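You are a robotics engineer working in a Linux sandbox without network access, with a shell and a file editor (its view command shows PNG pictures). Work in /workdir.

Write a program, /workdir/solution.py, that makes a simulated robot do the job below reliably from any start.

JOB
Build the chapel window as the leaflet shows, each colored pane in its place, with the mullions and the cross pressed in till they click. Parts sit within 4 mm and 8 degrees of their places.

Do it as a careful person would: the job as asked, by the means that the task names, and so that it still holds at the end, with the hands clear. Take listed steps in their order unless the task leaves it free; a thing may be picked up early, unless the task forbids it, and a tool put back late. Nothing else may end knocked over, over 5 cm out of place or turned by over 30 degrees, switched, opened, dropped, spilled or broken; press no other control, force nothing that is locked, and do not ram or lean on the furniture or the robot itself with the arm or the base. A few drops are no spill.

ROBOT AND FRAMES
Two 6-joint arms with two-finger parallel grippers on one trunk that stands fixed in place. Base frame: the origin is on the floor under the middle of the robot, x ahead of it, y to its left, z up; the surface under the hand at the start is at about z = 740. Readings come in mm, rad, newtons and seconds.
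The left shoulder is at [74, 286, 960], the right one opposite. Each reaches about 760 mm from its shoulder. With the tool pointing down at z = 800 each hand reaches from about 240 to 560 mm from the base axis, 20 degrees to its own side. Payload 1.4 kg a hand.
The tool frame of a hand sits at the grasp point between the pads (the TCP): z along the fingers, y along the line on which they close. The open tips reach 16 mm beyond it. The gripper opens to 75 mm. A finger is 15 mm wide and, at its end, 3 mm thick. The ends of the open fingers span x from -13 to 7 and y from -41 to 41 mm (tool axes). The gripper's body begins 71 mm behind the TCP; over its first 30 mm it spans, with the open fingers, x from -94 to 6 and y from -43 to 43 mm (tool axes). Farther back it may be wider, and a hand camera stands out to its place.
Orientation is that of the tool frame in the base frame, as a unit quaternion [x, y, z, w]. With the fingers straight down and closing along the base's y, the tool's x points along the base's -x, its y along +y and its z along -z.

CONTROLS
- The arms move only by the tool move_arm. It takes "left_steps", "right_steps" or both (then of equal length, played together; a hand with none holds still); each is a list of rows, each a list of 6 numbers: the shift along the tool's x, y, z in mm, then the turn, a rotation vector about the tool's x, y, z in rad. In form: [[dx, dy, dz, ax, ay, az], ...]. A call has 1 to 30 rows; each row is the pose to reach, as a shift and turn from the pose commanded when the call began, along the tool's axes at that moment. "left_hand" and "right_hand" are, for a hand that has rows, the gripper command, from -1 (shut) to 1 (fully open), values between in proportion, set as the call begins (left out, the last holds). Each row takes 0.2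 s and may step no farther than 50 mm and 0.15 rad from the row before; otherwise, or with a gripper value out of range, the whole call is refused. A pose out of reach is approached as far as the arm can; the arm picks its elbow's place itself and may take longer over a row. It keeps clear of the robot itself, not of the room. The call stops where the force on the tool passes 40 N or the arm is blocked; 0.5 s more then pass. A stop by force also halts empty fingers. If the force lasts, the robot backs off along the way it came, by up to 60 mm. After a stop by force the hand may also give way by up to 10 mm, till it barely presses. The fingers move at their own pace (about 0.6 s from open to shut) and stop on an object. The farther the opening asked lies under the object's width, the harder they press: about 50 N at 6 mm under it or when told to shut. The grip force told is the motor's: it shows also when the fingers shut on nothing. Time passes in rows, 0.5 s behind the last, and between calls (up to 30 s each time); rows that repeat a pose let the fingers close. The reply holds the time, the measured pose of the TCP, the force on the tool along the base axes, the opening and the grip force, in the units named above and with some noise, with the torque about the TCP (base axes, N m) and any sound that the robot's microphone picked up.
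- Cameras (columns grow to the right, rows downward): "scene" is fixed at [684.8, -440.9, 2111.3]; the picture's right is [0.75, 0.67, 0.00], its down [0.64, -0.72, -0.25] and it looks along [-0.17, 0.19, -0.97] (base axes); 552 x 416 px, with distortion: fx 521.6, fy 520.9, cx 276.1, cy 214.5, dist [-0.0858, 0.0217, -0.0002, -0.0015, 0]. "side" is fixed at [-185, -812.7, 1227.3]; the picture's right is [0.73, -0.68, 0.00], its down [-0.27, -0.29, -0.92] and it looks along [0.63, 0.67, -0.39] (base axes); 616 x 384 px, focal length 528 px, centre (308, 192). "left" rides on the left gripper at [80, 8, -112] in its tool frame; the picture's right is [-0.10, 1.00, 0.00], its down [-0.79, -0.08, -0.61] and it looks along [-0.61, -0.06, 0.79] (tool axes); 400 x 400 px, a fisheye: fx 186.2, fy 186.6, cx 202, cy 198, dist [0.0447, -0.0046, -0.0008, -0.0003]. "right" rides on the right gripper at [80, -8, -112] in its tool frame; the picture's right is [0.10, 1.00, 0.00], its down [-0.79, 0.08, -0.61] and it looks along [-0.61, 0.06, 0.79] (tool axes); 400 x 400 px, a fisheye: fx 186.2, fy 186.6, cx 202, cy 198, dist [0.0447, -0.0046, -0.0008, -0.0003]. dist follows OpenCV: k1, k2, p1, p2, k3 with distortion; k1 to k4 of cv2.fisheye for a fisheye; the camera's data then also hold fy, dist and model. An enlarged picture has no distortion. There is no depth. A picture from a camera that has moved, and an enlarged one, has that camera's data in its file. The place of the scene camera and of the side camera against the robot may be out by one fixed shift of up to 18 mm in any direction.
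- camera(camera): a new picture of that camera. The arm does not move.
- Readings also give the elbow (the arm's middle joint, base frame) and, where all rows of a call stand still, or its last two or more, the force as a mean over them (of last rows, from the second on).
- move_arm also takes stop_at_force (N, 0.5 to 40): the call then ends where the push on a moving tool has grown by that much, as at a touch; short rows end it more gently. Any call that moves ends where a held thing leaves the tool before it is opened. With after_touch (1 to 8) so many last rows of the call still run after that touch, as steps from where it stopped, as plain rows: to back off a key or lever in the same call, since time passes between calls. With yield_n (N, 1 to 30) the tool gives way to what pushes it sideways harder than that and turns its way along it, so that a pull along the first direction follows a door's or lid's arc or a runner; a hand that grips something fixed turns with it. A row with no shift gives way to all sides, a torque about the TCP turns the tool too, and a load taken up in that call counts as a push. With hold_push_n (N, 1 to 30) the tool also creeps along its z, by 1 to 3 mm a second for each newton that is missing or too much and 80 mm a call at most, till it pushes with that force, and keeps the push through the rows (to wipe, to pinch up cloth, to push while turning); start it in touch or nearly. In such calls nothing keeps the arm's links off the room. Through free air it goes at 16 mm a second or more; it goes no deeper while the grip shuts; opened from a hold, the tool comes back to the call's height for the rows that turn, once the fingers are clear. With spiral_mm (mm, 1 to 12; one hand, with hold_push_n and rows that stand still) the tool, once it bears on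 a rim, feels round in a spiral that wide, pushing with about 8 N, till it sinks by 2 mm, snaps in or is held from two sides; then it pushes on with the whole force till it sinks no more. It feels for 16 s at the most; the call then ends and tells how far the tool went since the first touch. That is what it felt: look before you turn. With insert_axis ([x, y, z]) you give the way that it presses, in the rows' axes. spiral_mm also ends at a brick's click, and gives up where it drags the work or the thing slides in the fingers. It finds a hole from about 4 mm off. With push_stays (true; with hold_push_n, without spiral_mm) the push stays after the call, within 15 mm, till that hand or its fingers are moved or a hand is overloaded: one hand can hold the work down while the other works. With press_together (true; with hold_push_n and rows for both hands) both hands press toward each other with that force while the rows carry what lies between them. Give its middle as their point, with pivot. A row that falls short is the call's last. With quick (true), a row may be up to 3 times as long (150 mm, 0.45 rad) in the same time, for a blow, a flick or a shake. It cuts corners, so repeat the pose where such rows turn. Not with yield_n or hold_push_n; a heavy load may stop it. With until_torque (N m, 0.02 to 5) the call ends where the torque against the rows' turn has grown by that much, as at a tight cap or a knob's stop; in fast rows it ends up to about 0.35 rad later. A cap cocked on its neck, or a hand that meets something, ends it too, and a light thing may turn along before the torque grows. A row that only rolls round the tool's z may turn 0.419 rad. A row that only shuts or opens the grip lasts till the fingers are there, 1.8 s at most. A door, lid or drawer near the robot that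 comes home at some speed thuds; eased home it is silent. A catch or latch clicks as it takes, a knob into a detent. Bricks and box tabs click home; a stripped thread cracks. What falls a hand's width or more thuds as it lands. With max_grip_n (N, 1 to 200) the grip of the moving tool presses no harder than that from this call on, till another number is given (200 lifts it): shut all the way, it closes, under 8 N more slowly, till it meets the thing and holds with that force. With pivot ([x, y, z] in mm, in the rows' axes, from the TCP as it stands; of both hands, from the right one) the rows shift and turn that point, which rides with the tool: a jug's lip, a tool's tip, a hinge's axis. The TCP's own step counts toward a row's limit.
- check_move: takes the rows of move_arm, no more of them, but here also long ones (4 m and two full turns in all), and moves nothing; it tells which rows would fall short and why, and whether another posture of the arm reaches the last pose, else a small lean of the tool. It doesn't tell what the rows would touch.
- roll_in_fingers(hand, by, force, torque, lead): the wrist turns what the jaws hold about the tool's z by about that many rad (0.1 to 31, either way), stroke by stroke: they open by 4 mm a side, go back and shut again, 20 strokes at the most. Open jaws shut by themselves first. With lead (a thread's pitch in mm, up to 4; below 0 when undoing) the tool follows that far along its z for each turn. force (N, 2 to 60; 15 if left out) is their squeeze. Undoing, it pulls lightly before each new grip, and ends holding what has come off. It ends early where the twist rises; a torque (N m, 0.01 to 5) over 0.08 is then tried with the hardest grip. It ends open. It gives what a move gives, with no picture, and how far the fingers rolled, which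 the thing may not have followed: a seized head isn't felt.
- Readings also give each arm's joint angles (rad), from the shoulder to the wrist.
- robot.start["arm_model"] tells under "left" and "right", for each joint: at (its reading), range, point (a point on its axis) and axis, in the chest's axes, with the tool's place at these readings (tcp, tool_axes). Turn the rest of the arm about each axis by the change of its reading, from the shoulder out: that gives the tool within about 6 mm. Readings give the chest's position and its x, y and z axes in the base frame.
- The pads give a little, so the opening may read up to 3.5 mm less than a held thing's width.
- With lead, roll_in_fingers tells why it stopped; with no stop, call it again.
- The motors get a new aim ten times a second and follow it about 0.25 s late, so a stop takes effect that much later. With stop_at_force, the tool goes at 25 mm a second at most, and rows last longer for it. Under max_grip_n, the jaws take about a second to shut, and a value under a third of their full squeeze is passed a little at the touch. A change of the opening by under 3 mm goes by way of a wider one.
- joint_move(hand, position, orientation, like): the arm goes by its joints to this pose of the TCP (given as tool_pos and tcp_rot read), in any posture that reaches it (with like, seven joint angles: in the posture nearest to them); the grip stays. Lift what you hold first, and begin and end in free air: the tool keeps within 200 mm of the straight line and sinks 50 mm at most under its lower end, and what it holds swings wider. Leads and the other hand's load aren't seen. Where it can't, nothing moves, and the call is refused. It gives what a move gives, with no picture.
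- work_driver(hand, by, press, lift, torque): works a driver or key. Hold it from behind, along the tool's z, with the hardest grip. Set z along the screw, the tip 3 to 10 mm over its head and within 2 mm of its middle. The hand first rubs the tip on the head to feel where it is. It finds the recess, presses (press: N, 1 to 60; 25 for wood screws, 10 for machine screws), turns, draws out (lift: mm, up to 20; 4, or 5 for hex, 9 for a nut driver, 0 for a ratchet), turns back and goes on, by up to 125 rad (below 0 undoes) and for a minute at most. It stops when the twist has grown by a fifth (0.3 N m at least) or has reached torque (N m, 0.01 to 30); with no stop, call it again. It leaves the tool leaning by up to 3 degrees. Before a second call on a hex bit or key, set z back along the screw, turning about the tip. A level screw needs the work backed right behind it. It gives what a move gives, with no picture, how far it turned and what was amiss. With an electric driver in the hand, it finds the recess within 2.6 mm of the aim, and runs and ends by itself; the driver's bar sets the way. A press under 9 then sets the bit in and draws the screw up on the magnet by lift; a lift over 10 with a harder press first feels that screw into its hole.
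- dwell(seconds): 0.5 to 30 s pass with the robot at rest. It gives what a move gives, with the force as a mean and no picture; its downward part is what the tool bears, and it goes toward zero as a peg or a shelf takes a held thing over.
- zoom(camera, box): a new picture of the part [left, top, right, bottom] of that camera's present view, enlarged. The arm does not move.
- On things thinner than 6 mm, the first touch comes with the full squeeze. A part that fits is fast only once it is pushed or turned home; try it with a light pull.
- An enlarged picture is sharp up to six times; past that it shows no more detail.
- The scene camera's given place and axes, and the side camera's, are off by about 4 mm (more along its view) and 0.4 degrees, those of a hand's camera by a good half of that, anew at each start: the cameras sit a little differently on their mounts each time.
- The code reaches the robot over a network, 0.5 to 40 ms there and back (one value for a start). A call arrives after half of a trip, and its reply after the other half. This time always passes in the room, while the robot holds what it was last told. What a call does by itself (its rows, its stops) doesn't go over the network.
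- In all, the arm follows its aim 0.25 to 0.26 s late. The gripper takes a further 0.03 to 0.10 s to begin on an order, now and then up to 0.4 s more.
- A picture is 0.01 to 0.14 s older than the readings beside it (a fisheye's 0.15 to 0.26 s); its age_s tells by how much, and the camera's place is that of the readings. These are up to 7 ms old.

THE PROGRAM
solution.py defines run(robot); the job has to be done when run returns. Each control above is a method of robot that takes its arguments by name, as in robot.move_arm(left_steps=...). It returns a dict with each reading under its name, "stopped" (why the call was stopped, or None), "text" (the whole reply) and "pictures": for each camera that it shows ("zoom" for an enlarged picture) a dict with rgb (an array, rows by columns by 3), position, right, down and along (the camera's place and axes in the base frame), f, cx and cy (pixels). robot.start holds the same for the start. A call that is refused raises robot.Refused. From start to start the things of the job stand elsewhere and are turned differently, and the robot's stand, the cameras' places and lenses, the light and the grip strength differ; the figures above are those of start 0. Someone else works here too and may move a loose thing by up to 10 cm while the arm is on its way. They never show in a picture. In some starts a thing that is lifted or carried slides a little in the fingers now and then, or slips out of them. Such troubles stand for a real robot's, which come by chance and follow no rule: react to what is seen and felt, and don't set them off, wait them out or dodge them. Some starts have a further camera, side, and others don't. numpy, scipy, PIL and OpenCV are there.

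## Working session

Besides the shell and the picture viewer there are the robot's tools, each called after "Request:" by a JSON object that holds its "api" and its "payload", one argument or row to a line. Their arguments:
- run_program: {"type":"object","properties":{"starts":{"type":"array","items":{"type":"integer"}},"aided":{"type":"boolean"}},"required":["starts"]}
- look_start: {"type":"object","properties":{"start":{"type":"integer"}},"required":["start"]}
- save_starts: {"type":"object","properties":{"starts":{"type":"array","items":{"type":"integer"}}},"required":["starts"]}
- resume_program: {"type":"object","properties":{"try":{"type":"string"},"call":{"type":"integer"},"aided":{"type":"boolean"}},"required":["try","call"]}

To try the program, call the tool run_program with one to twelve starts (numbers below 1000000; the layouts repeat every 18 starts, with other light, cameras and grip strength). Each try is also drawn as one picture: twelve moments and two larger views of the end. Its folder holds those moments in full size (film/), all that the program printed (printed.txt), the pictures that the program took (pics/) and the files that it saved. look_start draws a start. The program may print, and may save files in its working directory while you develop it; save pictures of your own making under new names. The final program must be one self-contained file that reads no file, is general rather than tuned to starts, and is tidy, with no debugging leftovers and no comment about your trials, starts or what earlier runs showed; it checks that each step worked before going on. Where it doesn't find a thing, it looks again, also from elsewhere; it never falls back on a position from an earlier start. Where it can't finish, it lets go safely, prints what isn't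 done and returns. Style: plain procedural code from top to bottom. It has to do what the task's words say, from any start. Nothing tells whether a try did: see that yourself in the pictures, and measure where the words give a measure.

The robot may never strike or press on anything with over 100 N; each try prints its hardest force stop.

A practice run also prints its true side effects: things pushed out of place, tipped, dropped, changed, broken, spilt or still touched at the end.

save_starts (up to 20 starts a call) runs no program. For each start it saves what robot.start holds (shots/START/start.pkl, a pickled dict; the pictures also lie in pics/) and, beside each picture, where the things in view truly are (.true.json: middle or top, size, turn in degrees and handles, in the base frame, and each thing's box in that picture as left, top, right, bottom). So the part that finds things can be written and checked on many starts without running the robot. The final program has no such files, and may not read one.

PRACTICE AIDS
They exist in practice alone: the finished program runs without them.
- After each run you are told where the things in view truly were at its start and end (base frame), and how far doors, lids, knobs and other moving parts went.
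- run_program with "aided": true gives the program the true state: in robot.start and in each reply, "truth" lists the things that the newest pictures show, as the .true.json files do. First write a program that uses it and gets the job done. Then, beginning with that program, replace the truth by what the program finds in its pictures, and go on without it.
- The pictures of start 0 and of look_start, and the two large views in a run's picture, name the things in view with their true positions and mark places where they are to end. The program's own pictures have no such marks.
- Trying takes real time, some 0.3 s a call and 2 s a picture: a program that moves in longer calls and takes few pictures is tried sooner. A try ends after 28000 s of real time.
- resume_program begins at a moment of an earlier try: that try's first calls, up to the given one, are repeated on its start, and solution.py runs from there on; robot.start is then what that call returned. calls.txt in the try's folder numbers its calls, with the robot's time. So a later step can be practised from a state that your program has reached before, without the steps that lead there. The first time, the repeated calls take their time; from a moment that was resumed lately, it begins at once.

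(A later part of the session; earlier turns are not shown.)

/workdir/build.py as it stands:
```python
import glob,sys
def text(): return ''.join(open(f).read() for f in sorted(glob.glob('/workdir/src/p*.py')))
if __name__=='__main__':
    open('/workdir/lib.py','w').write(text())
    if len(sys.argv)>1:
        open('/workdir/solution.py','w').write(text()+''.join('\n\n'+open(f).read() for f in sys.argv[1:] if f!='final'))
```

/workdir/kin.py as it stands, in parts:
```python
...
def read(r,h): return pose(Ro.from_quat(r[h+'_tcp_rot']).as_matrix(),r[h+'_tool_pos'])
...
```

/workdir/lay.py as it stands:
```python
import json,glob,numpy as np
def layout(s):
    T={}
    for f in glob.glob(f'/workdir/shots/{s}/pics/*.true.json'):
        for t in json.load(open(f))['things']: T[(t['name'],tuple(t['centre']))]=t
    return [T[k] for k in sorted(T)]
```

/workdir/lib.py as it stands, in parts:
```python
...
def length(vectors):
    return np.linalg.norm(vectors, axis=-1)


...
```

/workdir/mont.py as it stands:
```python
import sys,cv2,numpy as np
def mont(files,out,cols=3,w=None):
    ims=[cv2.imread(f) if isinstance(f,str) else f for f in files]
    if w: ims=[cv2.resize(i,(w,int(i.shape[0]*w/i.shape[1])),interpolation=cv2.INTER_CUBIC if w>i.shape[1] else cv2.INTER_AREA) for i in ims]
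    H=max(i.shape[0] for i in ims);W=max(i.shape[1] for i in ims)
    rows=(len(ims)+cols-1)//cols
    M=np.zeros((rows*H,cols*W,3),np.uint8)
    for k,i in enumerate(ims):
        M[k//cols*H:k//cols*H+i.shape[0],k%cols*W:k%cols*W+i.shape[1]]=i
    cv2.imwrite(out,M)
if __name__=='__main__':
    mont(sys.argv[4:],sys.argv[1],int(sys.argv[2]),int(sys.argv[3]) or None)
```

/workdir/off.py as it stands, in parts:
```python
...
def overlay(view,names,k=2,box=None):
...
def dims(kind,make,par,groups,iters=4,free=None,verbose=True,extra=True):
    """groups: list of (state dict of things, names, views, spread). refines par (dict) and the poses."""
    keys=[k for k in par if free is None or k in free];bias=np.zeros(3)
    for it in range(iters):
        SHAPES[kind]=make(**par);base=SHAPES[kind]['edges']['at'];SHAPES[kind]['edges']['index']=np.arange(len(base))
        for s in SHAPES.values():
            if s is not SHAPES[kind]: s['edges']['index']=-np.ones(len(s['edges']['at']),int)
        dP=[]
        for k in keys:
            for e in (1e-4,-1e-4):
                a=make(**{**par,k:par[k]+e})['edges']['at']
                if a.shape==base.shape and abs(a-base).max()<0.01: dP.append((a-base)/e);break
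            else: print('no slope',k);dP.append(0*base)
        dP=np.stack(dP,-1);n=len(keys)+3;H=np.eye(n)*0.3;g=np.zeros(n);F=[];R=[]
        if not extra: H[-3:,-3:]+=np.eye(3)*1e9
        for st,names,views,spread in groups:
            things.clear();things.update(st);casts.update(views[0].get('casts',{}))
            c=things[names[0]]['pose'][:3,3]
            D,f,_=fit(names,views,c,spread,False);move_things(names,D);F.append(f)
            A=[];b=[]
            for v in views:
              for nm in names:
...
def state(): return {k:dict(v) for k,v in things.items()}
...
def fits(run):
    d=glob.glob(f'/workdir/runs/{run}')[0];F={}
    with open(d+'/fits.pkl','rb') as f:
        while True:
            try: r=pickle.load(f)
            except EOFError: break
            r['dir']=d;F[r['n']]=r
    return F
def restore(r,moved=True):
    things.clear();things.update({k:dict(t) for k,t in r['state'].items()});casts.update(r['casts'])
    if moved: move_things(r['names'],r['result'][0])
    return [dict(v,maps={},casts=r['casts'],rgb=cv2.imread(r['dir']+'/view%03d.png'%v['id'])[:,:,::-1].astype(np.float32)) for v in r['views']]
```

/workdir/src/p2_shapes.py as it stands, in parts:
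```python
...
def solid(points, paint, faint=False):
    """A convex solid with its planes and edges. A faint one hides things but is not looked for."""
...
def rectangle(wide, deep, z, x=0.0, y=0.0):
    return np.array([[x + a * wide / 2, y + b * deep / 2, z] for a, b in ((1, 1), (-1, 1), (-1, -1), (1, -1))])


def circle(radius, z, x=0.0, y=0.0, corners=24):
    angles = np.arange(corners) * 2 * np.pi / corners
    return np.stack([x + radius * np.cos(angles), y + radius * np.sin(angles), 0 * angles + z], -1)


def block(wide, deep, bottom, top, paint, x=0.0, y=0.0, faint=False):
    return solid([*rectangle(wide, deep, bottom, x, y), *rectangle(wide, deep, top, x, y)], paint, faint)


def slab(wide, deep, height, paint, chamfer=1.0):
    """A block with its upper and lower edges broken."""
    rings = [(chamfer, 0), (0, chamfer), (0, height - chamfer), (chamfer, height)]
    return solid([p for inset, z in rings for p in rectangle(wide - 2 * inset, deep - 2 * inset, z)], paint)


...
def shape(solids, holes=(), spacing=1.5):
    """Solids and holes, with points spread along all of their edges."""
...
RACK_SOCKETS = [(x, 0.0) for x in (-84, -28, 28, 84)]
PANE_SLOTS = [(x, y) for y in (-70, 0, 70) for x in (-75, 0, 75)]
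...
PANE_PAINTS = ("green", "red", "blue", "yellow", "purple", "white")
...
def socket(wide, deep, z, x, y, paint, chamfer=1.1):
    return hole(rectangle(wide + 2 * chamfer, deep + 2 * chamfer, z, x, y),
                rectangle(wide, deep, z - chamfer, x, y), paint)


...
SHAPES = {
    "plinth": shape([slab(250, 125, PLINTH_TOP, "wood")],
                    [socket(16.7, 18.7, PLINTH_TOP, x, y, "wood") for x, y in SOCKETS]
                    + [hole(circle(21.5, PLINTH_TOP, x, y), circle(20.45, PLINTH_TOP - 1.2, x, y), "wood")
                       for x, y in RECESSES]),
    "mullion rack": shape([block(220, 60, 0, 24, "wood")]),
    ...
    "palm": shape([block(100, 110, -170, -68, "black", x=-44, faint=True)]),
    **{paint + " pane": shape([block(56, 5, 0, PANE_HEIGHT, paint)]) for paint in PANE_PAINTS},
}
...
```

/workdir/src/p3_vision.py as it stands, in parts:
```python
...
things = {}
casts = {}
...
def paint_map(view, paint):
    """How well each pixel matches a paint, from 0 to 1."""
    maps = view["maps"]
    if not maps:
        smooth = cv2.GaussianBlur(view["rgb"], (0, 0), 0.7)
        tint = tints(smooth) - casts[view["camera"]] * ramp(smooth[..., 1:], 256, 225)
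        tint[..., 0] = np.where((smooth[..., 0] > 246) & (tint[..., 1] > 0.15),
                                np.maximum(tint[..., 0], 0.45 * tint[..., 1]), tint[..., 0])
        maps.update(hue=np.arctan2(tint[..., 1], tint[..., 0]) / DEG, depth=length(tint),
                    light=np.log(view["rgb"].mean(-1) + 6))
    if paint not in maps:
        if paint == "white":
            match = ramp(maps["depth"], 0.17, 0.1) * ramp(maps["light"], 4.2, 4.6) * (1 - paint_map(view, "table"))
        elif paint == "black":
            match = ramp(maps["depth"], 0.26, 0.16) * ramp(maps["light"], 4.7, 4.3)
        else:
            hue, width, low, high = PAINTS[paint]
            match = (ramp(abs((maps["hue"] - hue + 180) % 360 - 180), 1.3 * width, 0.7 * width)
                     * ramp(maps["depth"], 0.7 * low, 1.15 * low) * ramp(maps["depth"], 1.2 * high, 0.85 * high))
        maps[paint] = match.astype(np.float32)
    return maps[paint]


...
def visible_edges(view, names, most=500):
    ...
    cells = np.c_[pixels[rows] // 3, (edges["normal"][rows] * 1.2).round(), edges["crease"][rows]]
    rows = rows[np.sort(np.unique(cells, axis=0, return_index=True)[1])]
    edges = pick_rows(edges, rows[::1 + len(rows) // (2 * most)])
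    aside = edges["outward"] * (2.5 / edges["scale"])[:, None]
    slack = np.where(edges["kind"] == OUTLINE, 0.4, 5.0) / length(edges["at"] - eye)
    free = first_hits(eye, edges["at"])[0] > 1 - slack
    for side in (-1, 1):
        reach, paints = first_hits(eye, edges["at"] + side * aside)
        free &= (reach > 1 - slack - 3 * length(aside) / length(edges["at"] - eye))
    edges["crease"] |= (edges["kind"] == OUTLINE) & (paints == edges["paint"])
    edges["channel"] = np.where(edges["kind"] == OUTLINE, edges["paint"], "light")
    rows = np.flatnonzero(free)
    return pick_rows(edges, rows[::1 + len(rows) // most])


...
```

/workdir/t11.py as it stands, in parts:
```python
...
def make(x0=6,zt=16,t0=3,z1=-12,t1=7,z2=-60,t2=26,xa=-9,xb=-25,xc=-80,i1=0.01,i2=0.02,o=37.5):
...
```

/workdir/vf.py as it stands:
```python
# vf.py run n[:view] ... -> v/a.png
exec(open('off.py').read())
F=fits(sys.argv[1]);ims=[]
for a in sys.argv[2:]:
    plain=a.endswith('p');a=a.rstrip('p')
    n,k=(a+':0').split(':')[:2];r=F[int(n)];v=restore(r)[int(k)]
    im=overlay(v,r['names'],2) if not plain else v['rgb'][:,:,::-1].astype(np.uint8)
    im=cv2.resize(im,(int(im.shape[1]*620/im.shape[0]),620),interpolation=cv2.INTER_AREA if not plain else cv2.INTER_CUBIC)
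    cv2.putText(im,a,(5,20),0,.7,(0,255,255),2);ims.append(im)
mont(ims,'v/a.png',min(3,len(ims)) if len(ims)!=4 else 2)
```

View /workdir/v/a.png

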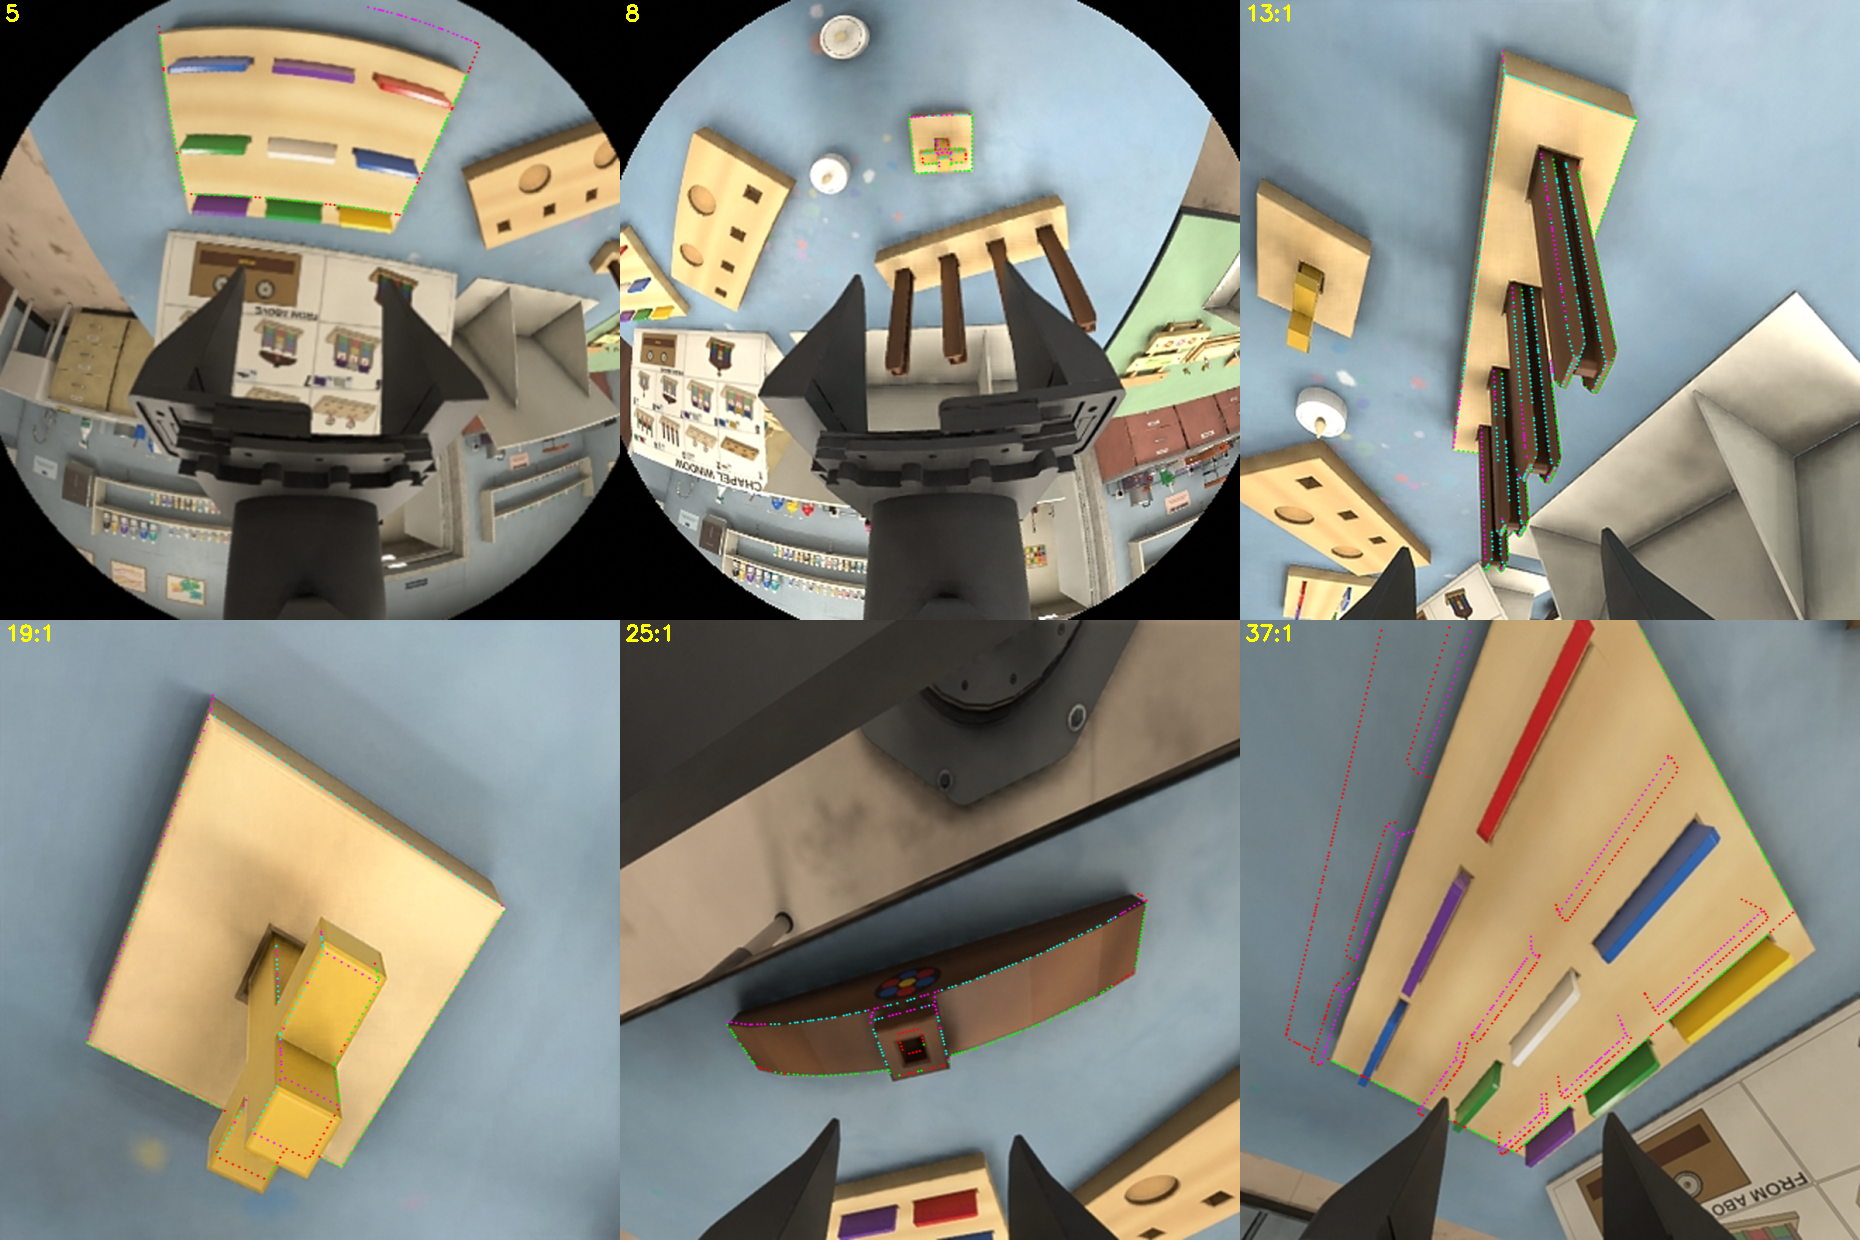

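```bash
cd /workdir; python3 vf.py 016_start0 19:1p 23:1p 25:1p 29:1p 31:1p 41:1p
```

```text
(no output)
```

View /workdir/v/a.png

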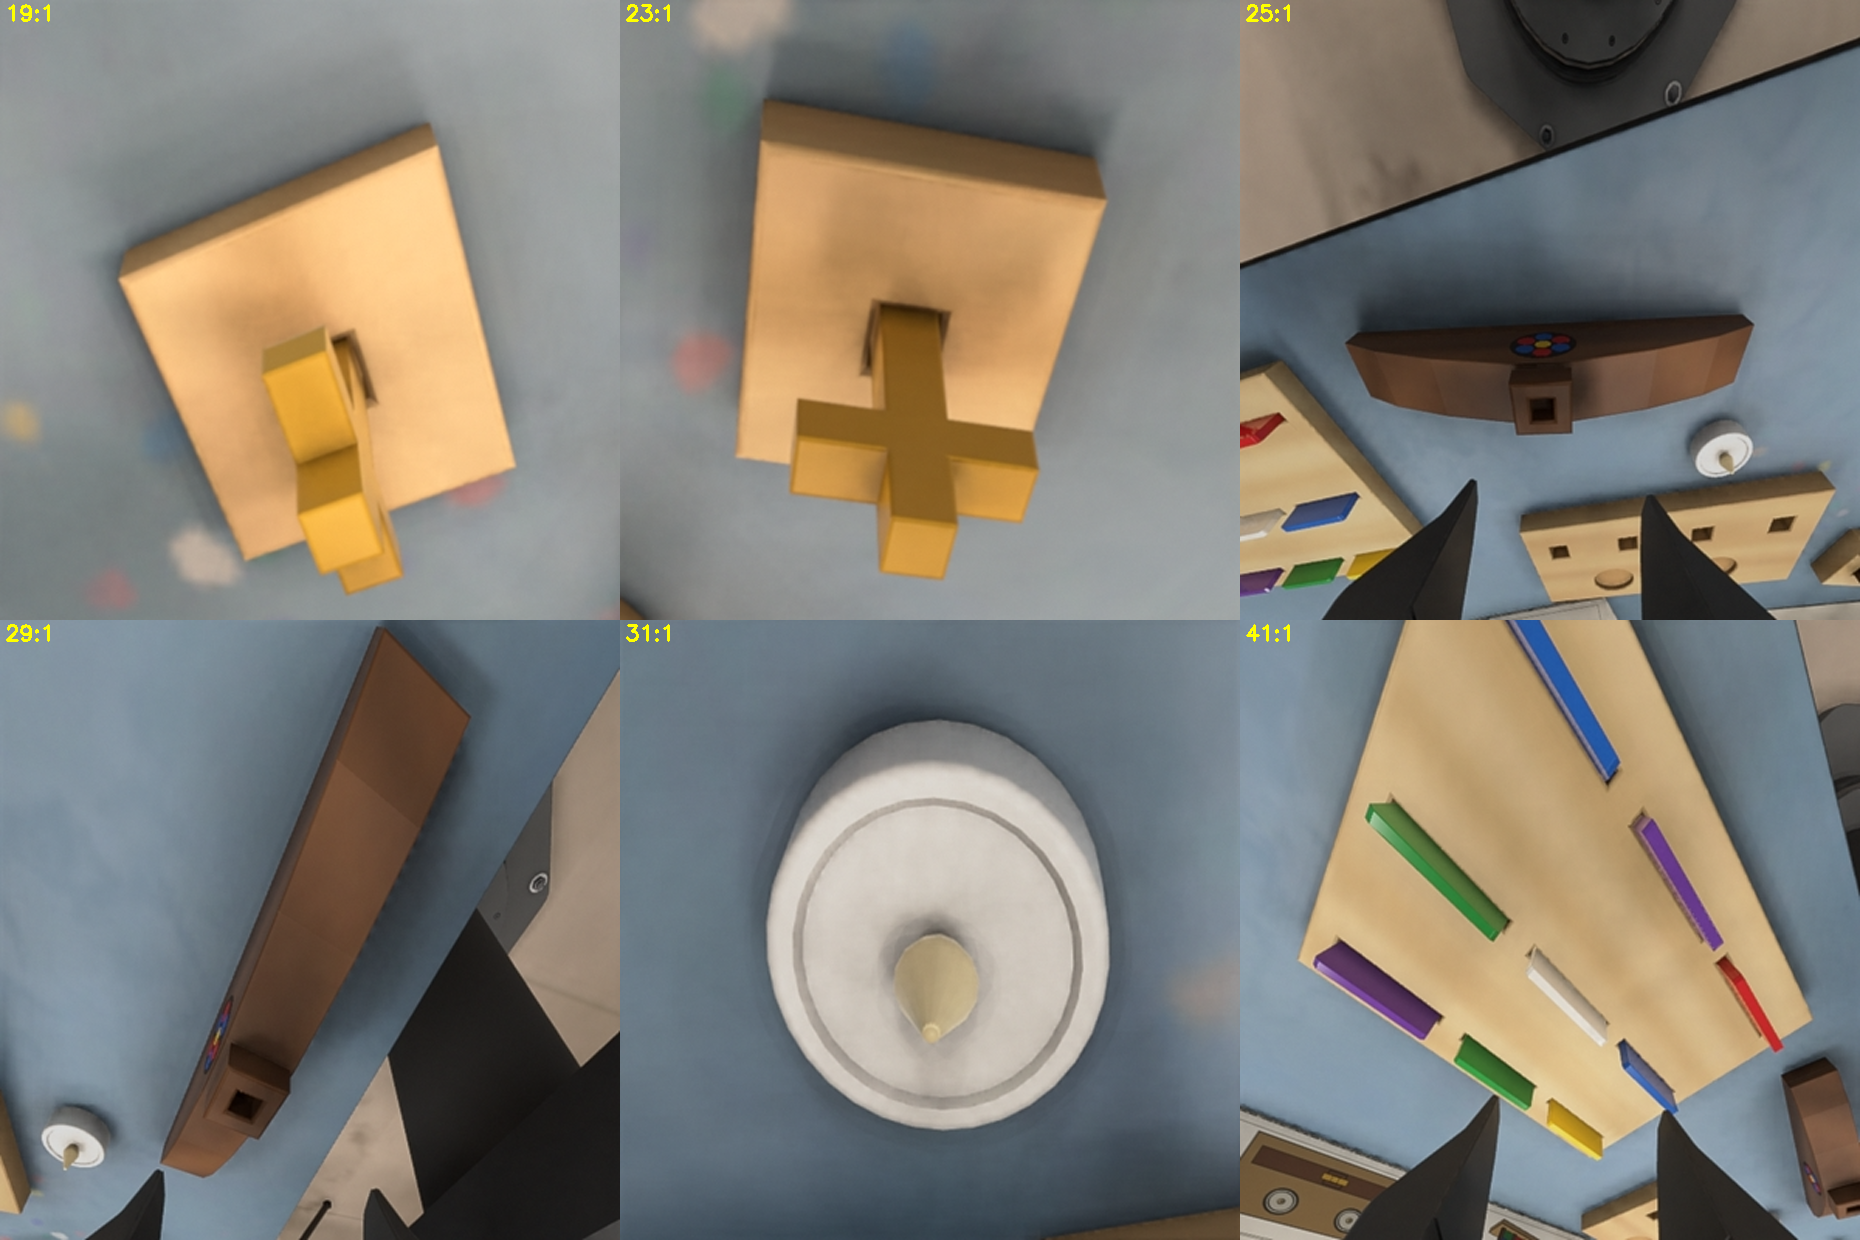

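```bash
cd /workdir; python3 - <<'E'
p='src/p3_vision.py';s=open(p).read()
s=s.replace('''        free &= (reach > 1 - slack - 3 * length(aside) / length(edges["at"] - eye))
''','''        free &= (reach > 1 - slack - 3 * length(aside) / length(edges["at"] - eye)) | (paints == edges["paint"]) & (side < 0)
''')
s=s.replace('''        elif paint == "black":''','''        elif paint == "tinted":
            match = np.max([paint_map(view, one) for one in PANE_PAINTS], 0)
        elif paint == "black":''')
open(p,'w').write(s)
p='src/p2_shapes.py';s=open(p).read()
s=s.replace('for paint in PANE_PAINTS},','for paint in (*PANE_PAINTS, "tinted")},')
open(p,'w').write(s)
E
cat > t13.py <<'E'
exec(open('off.py').read())
import inspect
SP=np.diag([2,2,0.8,.004,.004,.03])
def groups(spec,names=None):
    G=[]
    for run,ns in spec:
        F=fits(run)
        for n in ns:
            V=restore(F[n]);G.append((state(),names or F[n]['names'],V[::-1],SP))
    return G
def go(kind,make,G,free=None,it=5,show=True):
    par={k:float(v.default) for k,v in inspect.signature(make).parameters.items()}
    print(kind);dims(kind,make,par,G,it-1,free=free,verbose=False,extra=False);dims(kind,make,par,G,1,free=free,extra=False)
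def show(Gs):
    ims=[]
    for st,n,V,_ in Gs:
        things.clear();things.update(st);casts.update(V[0]['casts']);im=overlay(V[0],n,2);ims.append(cv2.resize(im,(620,620),interpolation=cv2.INTER_AREA))
    mont(ims,'v/a.png',3)
if __name__=='__main__' and len(sys.argv)>1:
  def gable(h0=20,h1=39,h2=52,h3=59,h4=61,w=30,b=28,bd=28,top=70,s=9,c=1.5,L=110):
    arch=[(L,0),(L,h0),(.75*L,h1),(.5*L,h2),(.25*L,h3),(0,h4)]
    body=solid([(a*x,k*w/2,z) for x,z in arch for a in(1,-1) for k in(1,-1) if x or a>0],'brown')
    return shape([body,block(b,bd,50,top,'brown')],[socket(s,s,top,0,0,'brown',c)])
  G=groups([('016_start0',(25,27,29)),('016_start5',(25,27,29))]);go('gable',gable,G,it=7)
  def holder(w=54,h=20,s=9.5): return shape([slab(w,w,h,'wood')],[socket(s,s,h,0,0,'wood')])
  def cross(b=8.5,d=8.5,top=64,span=34,lo=42,hi=51): return shape([block(b,d,0,top,'gold'),block(span,d-.1,lo,hi,'gold')],spacing=1.0)
  H=groups([('016_start0',(19,21,23)),('016_start5',(19,21,23))],['holder']);go('holder',holder,H)
  H=[(st,['cross','holder'],V,sp) for st,n,V,sp in H];go('cross',cross,H,it=8)
  def light(r=19,h=17,c=1): return shape([solid([*circle(r-.5,0),*circle(r,.5),*circle(r,h-c),*circle(r-c,h)],'white'),block(8,8,17,36,'flame',faint=True)])
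  Lg=groups([('016_start0',(31,33,35)),('016_start5',(31,33,35))]);go('light',light,Lg,free=['r','h'])
  show([G[0],G[2],G[3],H[0],H[2],Lg[0]])
E
python3 t13.py 1
```

```text
gable
no slope h1
no slope h2
no slope w
no slope h0
no slope h2
no slope h2
no slope w
no slope h0
no slope w
found 0.90 mad 0.14 h0=20.08(1.83) h1=37.19(0.20) h2=48.12(0.21) h3=55.42(0.24) h4=62.14(0.59) w=30.07(1.83) b=27.89(0.16) bd=28.14(0.23) top=71.18(0.28) s=8.44(0.22) c=3.15(0.32) L=110.62(0.15) bias [-0. -0. -0.]
holder
found 0.94 mad 0.21 w=55.41(0.10) h=15.91(0.13) s=11.81(0.10) bias [-0. -0.  0.]
cross
found 0.90 mad 0.30 b=9.92(0.05) d=9.65(0.04) top=66.69(0.16) span=37.65(0.07) lo=40.68(0.14) hi=51.29(0.13) bias [-0. -0.  0.]
light
no slope r
no slope h
no slope r
no slope h
no slope r
no slope h
no slope r
no slope h
no slope r
no slope h
found 0.97 mad 0.24 r=19.00(1.83) h=17.00(1.83) bias [-0.  0.  0.]
```

View /workdir/v/a.png

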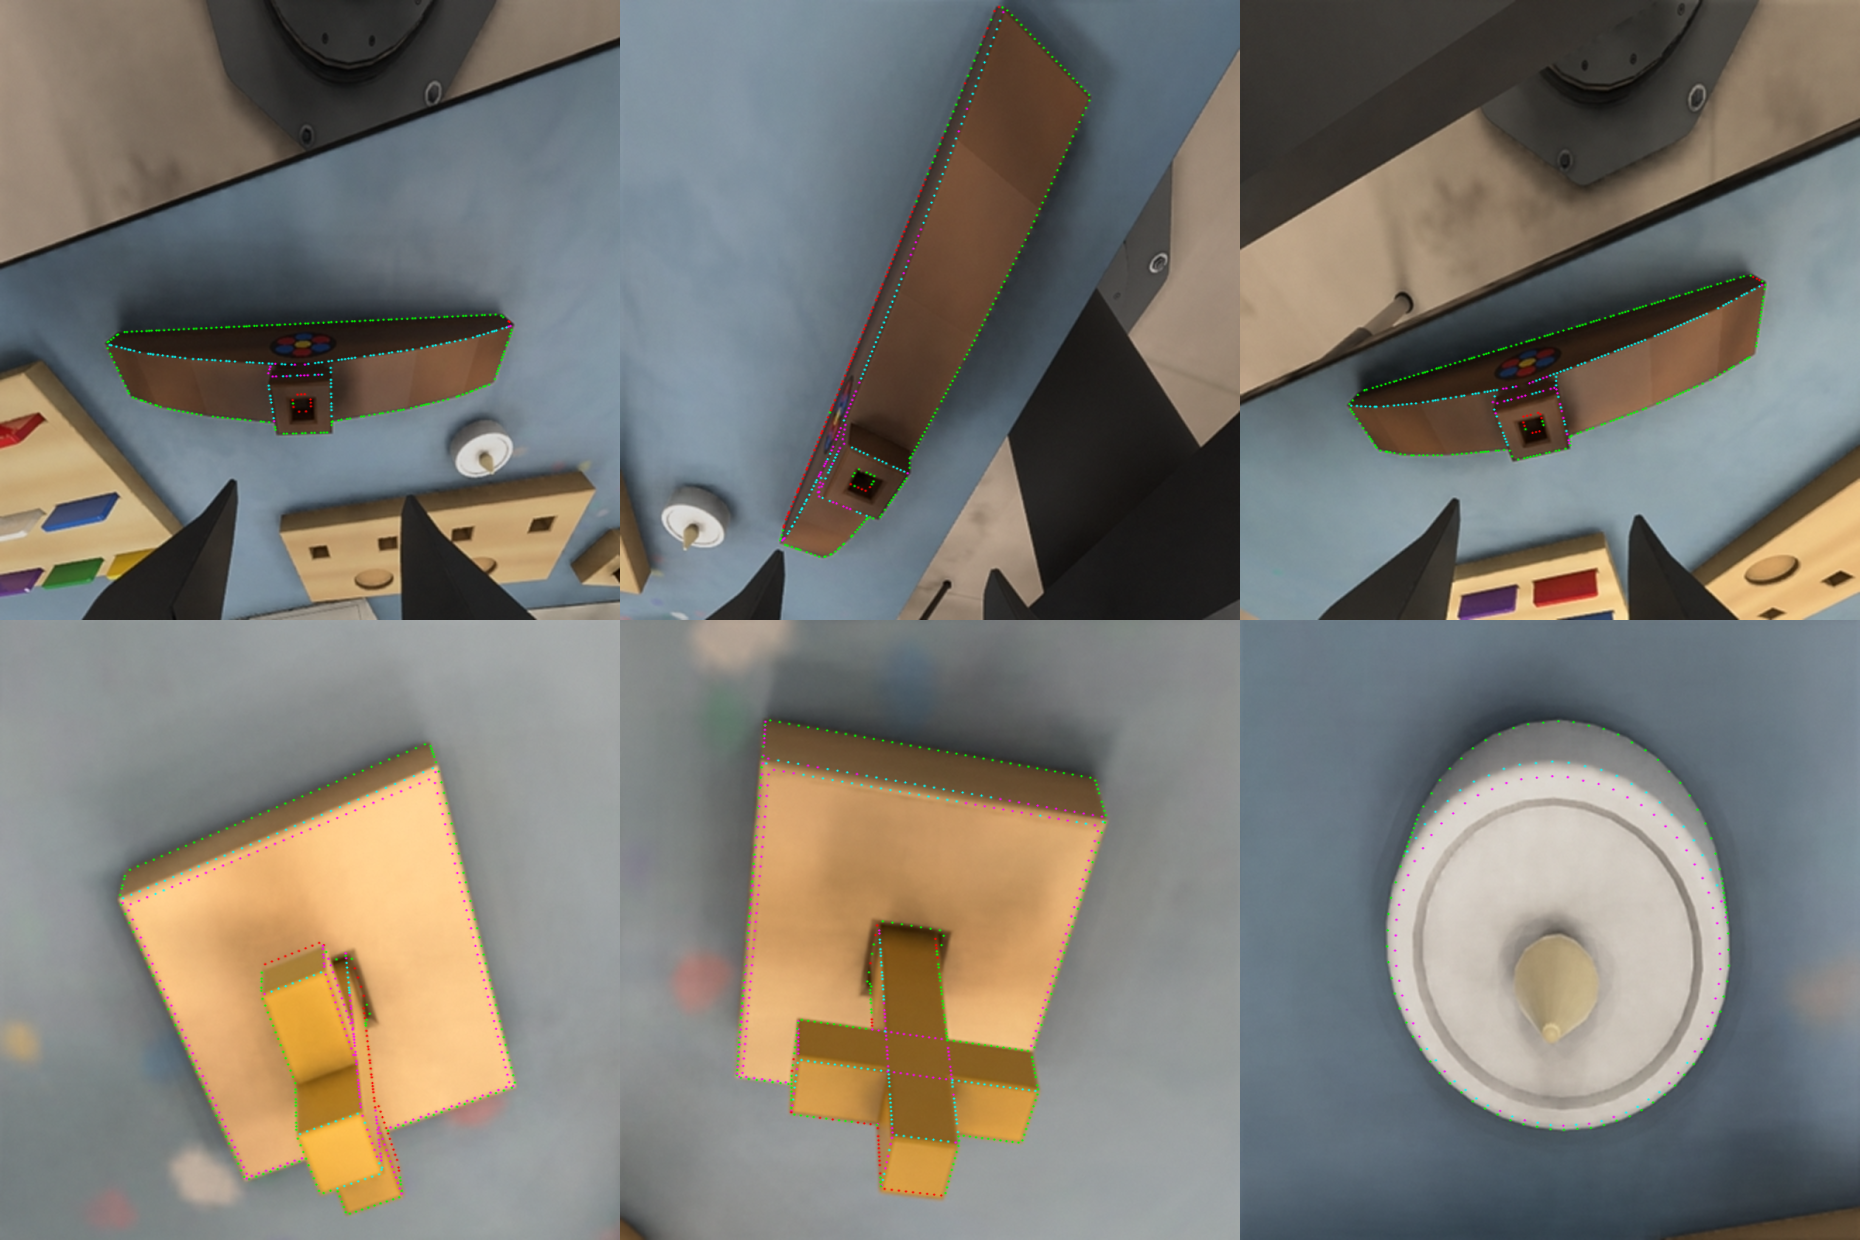

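```bash
cd /workdir; python3 - <<'E'
s=open('off.py').read()
a=s.index("            for e in (1e-4,-1e-4):");b=s.index("        dP=np.stack(dP,-1)")
s=s[:a]+'''            E0=SHAPES[kind]['edges'];E1=make(**{**par,k:par[k]+2e-3})['edges']
            key=lambda E:np.c_[E['at'],(E['first']+E['second'])*.3]
            from scipy.spatial import cKDTree
            dd,ii=cKDTree(key(E1)).query(key(E0));dP.append((E1['at'][ii]-base)/2e-3*(dd<.02)[:,None])
'''+s[b:]
open('off.py','w').write(s)
E
cat > t14.py <<'E'
import sys;sys.argv=sys.argv[:1]
exec(open('t13.py').read())
def gable(h0=20,h1=31,h2=44,h3=54,h4=58,x1=95,x2=68,x3=35,w=30,b=28,top=70,L=110):
    arch=[(L,0),(L,h0),(x1,h1),(x2,h2),(x3,h3),(0,h4)]
    body=solid([(a*x,k*w/2,z) for x,z in arch for a in(1,-1) for k in(1,-1) if x or a>0],'brown')
    return shape([body,block(b,b,50,top,'brown')],[socket(10.7,10.7,top,0,0,'brown',1.4)])
G=groups([('016_start0',(25,27,29)),('016_start5',(25,27,29))]);go('gable',gable,G,it=7)
def light(r=19,h=17,c=1): return shape([solid([*circle(r-.5,0),*circle(r,.5),*circle(r,h-c),*circle(r-c,h)],'white'),block(8,8,17,36,'flame',faint=True)])
Lg=groups([('016_start0',(31,33,35)),('016_start5',(31,33,35))]);go('light',light,Lg,free=['r','h'])
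def mrack(w=220,d=60,h=24,a=17.5,b=19.5): return shape([slab(w,d,h,'wood')],[socket(a,b,h,x,y,'wood') for x,y in RACK_SOCKETS])
M=groups([('016_start0',(13,15,17)),('016_start5',(13,15,17))]);go('mullion rack',mrack,M)
def mull(w=16,d=9,g=3.1,z1=143,top=149,wt=12,gt=5,dt=7):
    S=[]
    for side in(1,-1):
        rings=[(13.,3.1,7.5,0.),(w,g,d,1.5),(w,g,d,z1),(wt,gt,dt,top)]
        S.append(solid([p for wide,inner,outer,z in rings for p in rectangle(wide,outer-inner,z,y=side*(inner+outer)/2)],'brown'))
    return shape(S+[block(6,12,1,145,'brown',faint=True)])
go('mullion',mull,M)
def prack(w=235,d=190,h=22,a=58,b=7): return shape([slab(w,d,h,'wood')],[socket(a,b,h,x,y,'wood') for x,y in PANE_SLOTS])
P=groups([('016_start0',(37,39,41))]);go('pane rack',prack,P,it=7)
show([G[0],M[0],M[1],M[4],P[0],P[1]])
E
python3 t14.py
```

```text
gable
found 0.90 mad 0.12 h0=17.65(0.30) h1=32.20(0.55) h2=44.84(0.53) h3=50.43(0.52) h4=59.30(0.45) x1=89.01(0.94) x2=58.01(1.30) x3=36.71(1.75) w=30.46(0.09) b=27.13(0.16) top=70.01(0.31) L=111.31(0.23) bias [-0. -0. -0.]
light
found 0.97 mad 0.25 r=19.02(0.04) h=17.13(0.15) bias [-0.  0.  0.]
mullion rack
found 0.93 mad 0.26 w=219.80(0.11) d=59.96(0.07) h=25.79(0.09) a=19.31(0.13) b=21.32(0.13) bias [-0.  0. -0.]
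mullion
found 0.93 mad 0.20 w=15.78(0.03) d=8.81(0.03) g=2.81(0.04) z1=143.20(0.19) top=148.25(0.10) wt=12.83(0.13) gt=4.92(0.07) dt=7.57(0.06) bias [-0. -0. -0.]
pane rack
found 0.94 mad 0.16 w=234.39(0.15) d=189.46(0.12) h=21.68(0.13) a=60.01(0.23) b=6.43(0.12) bias [0. 0. 0.]
```

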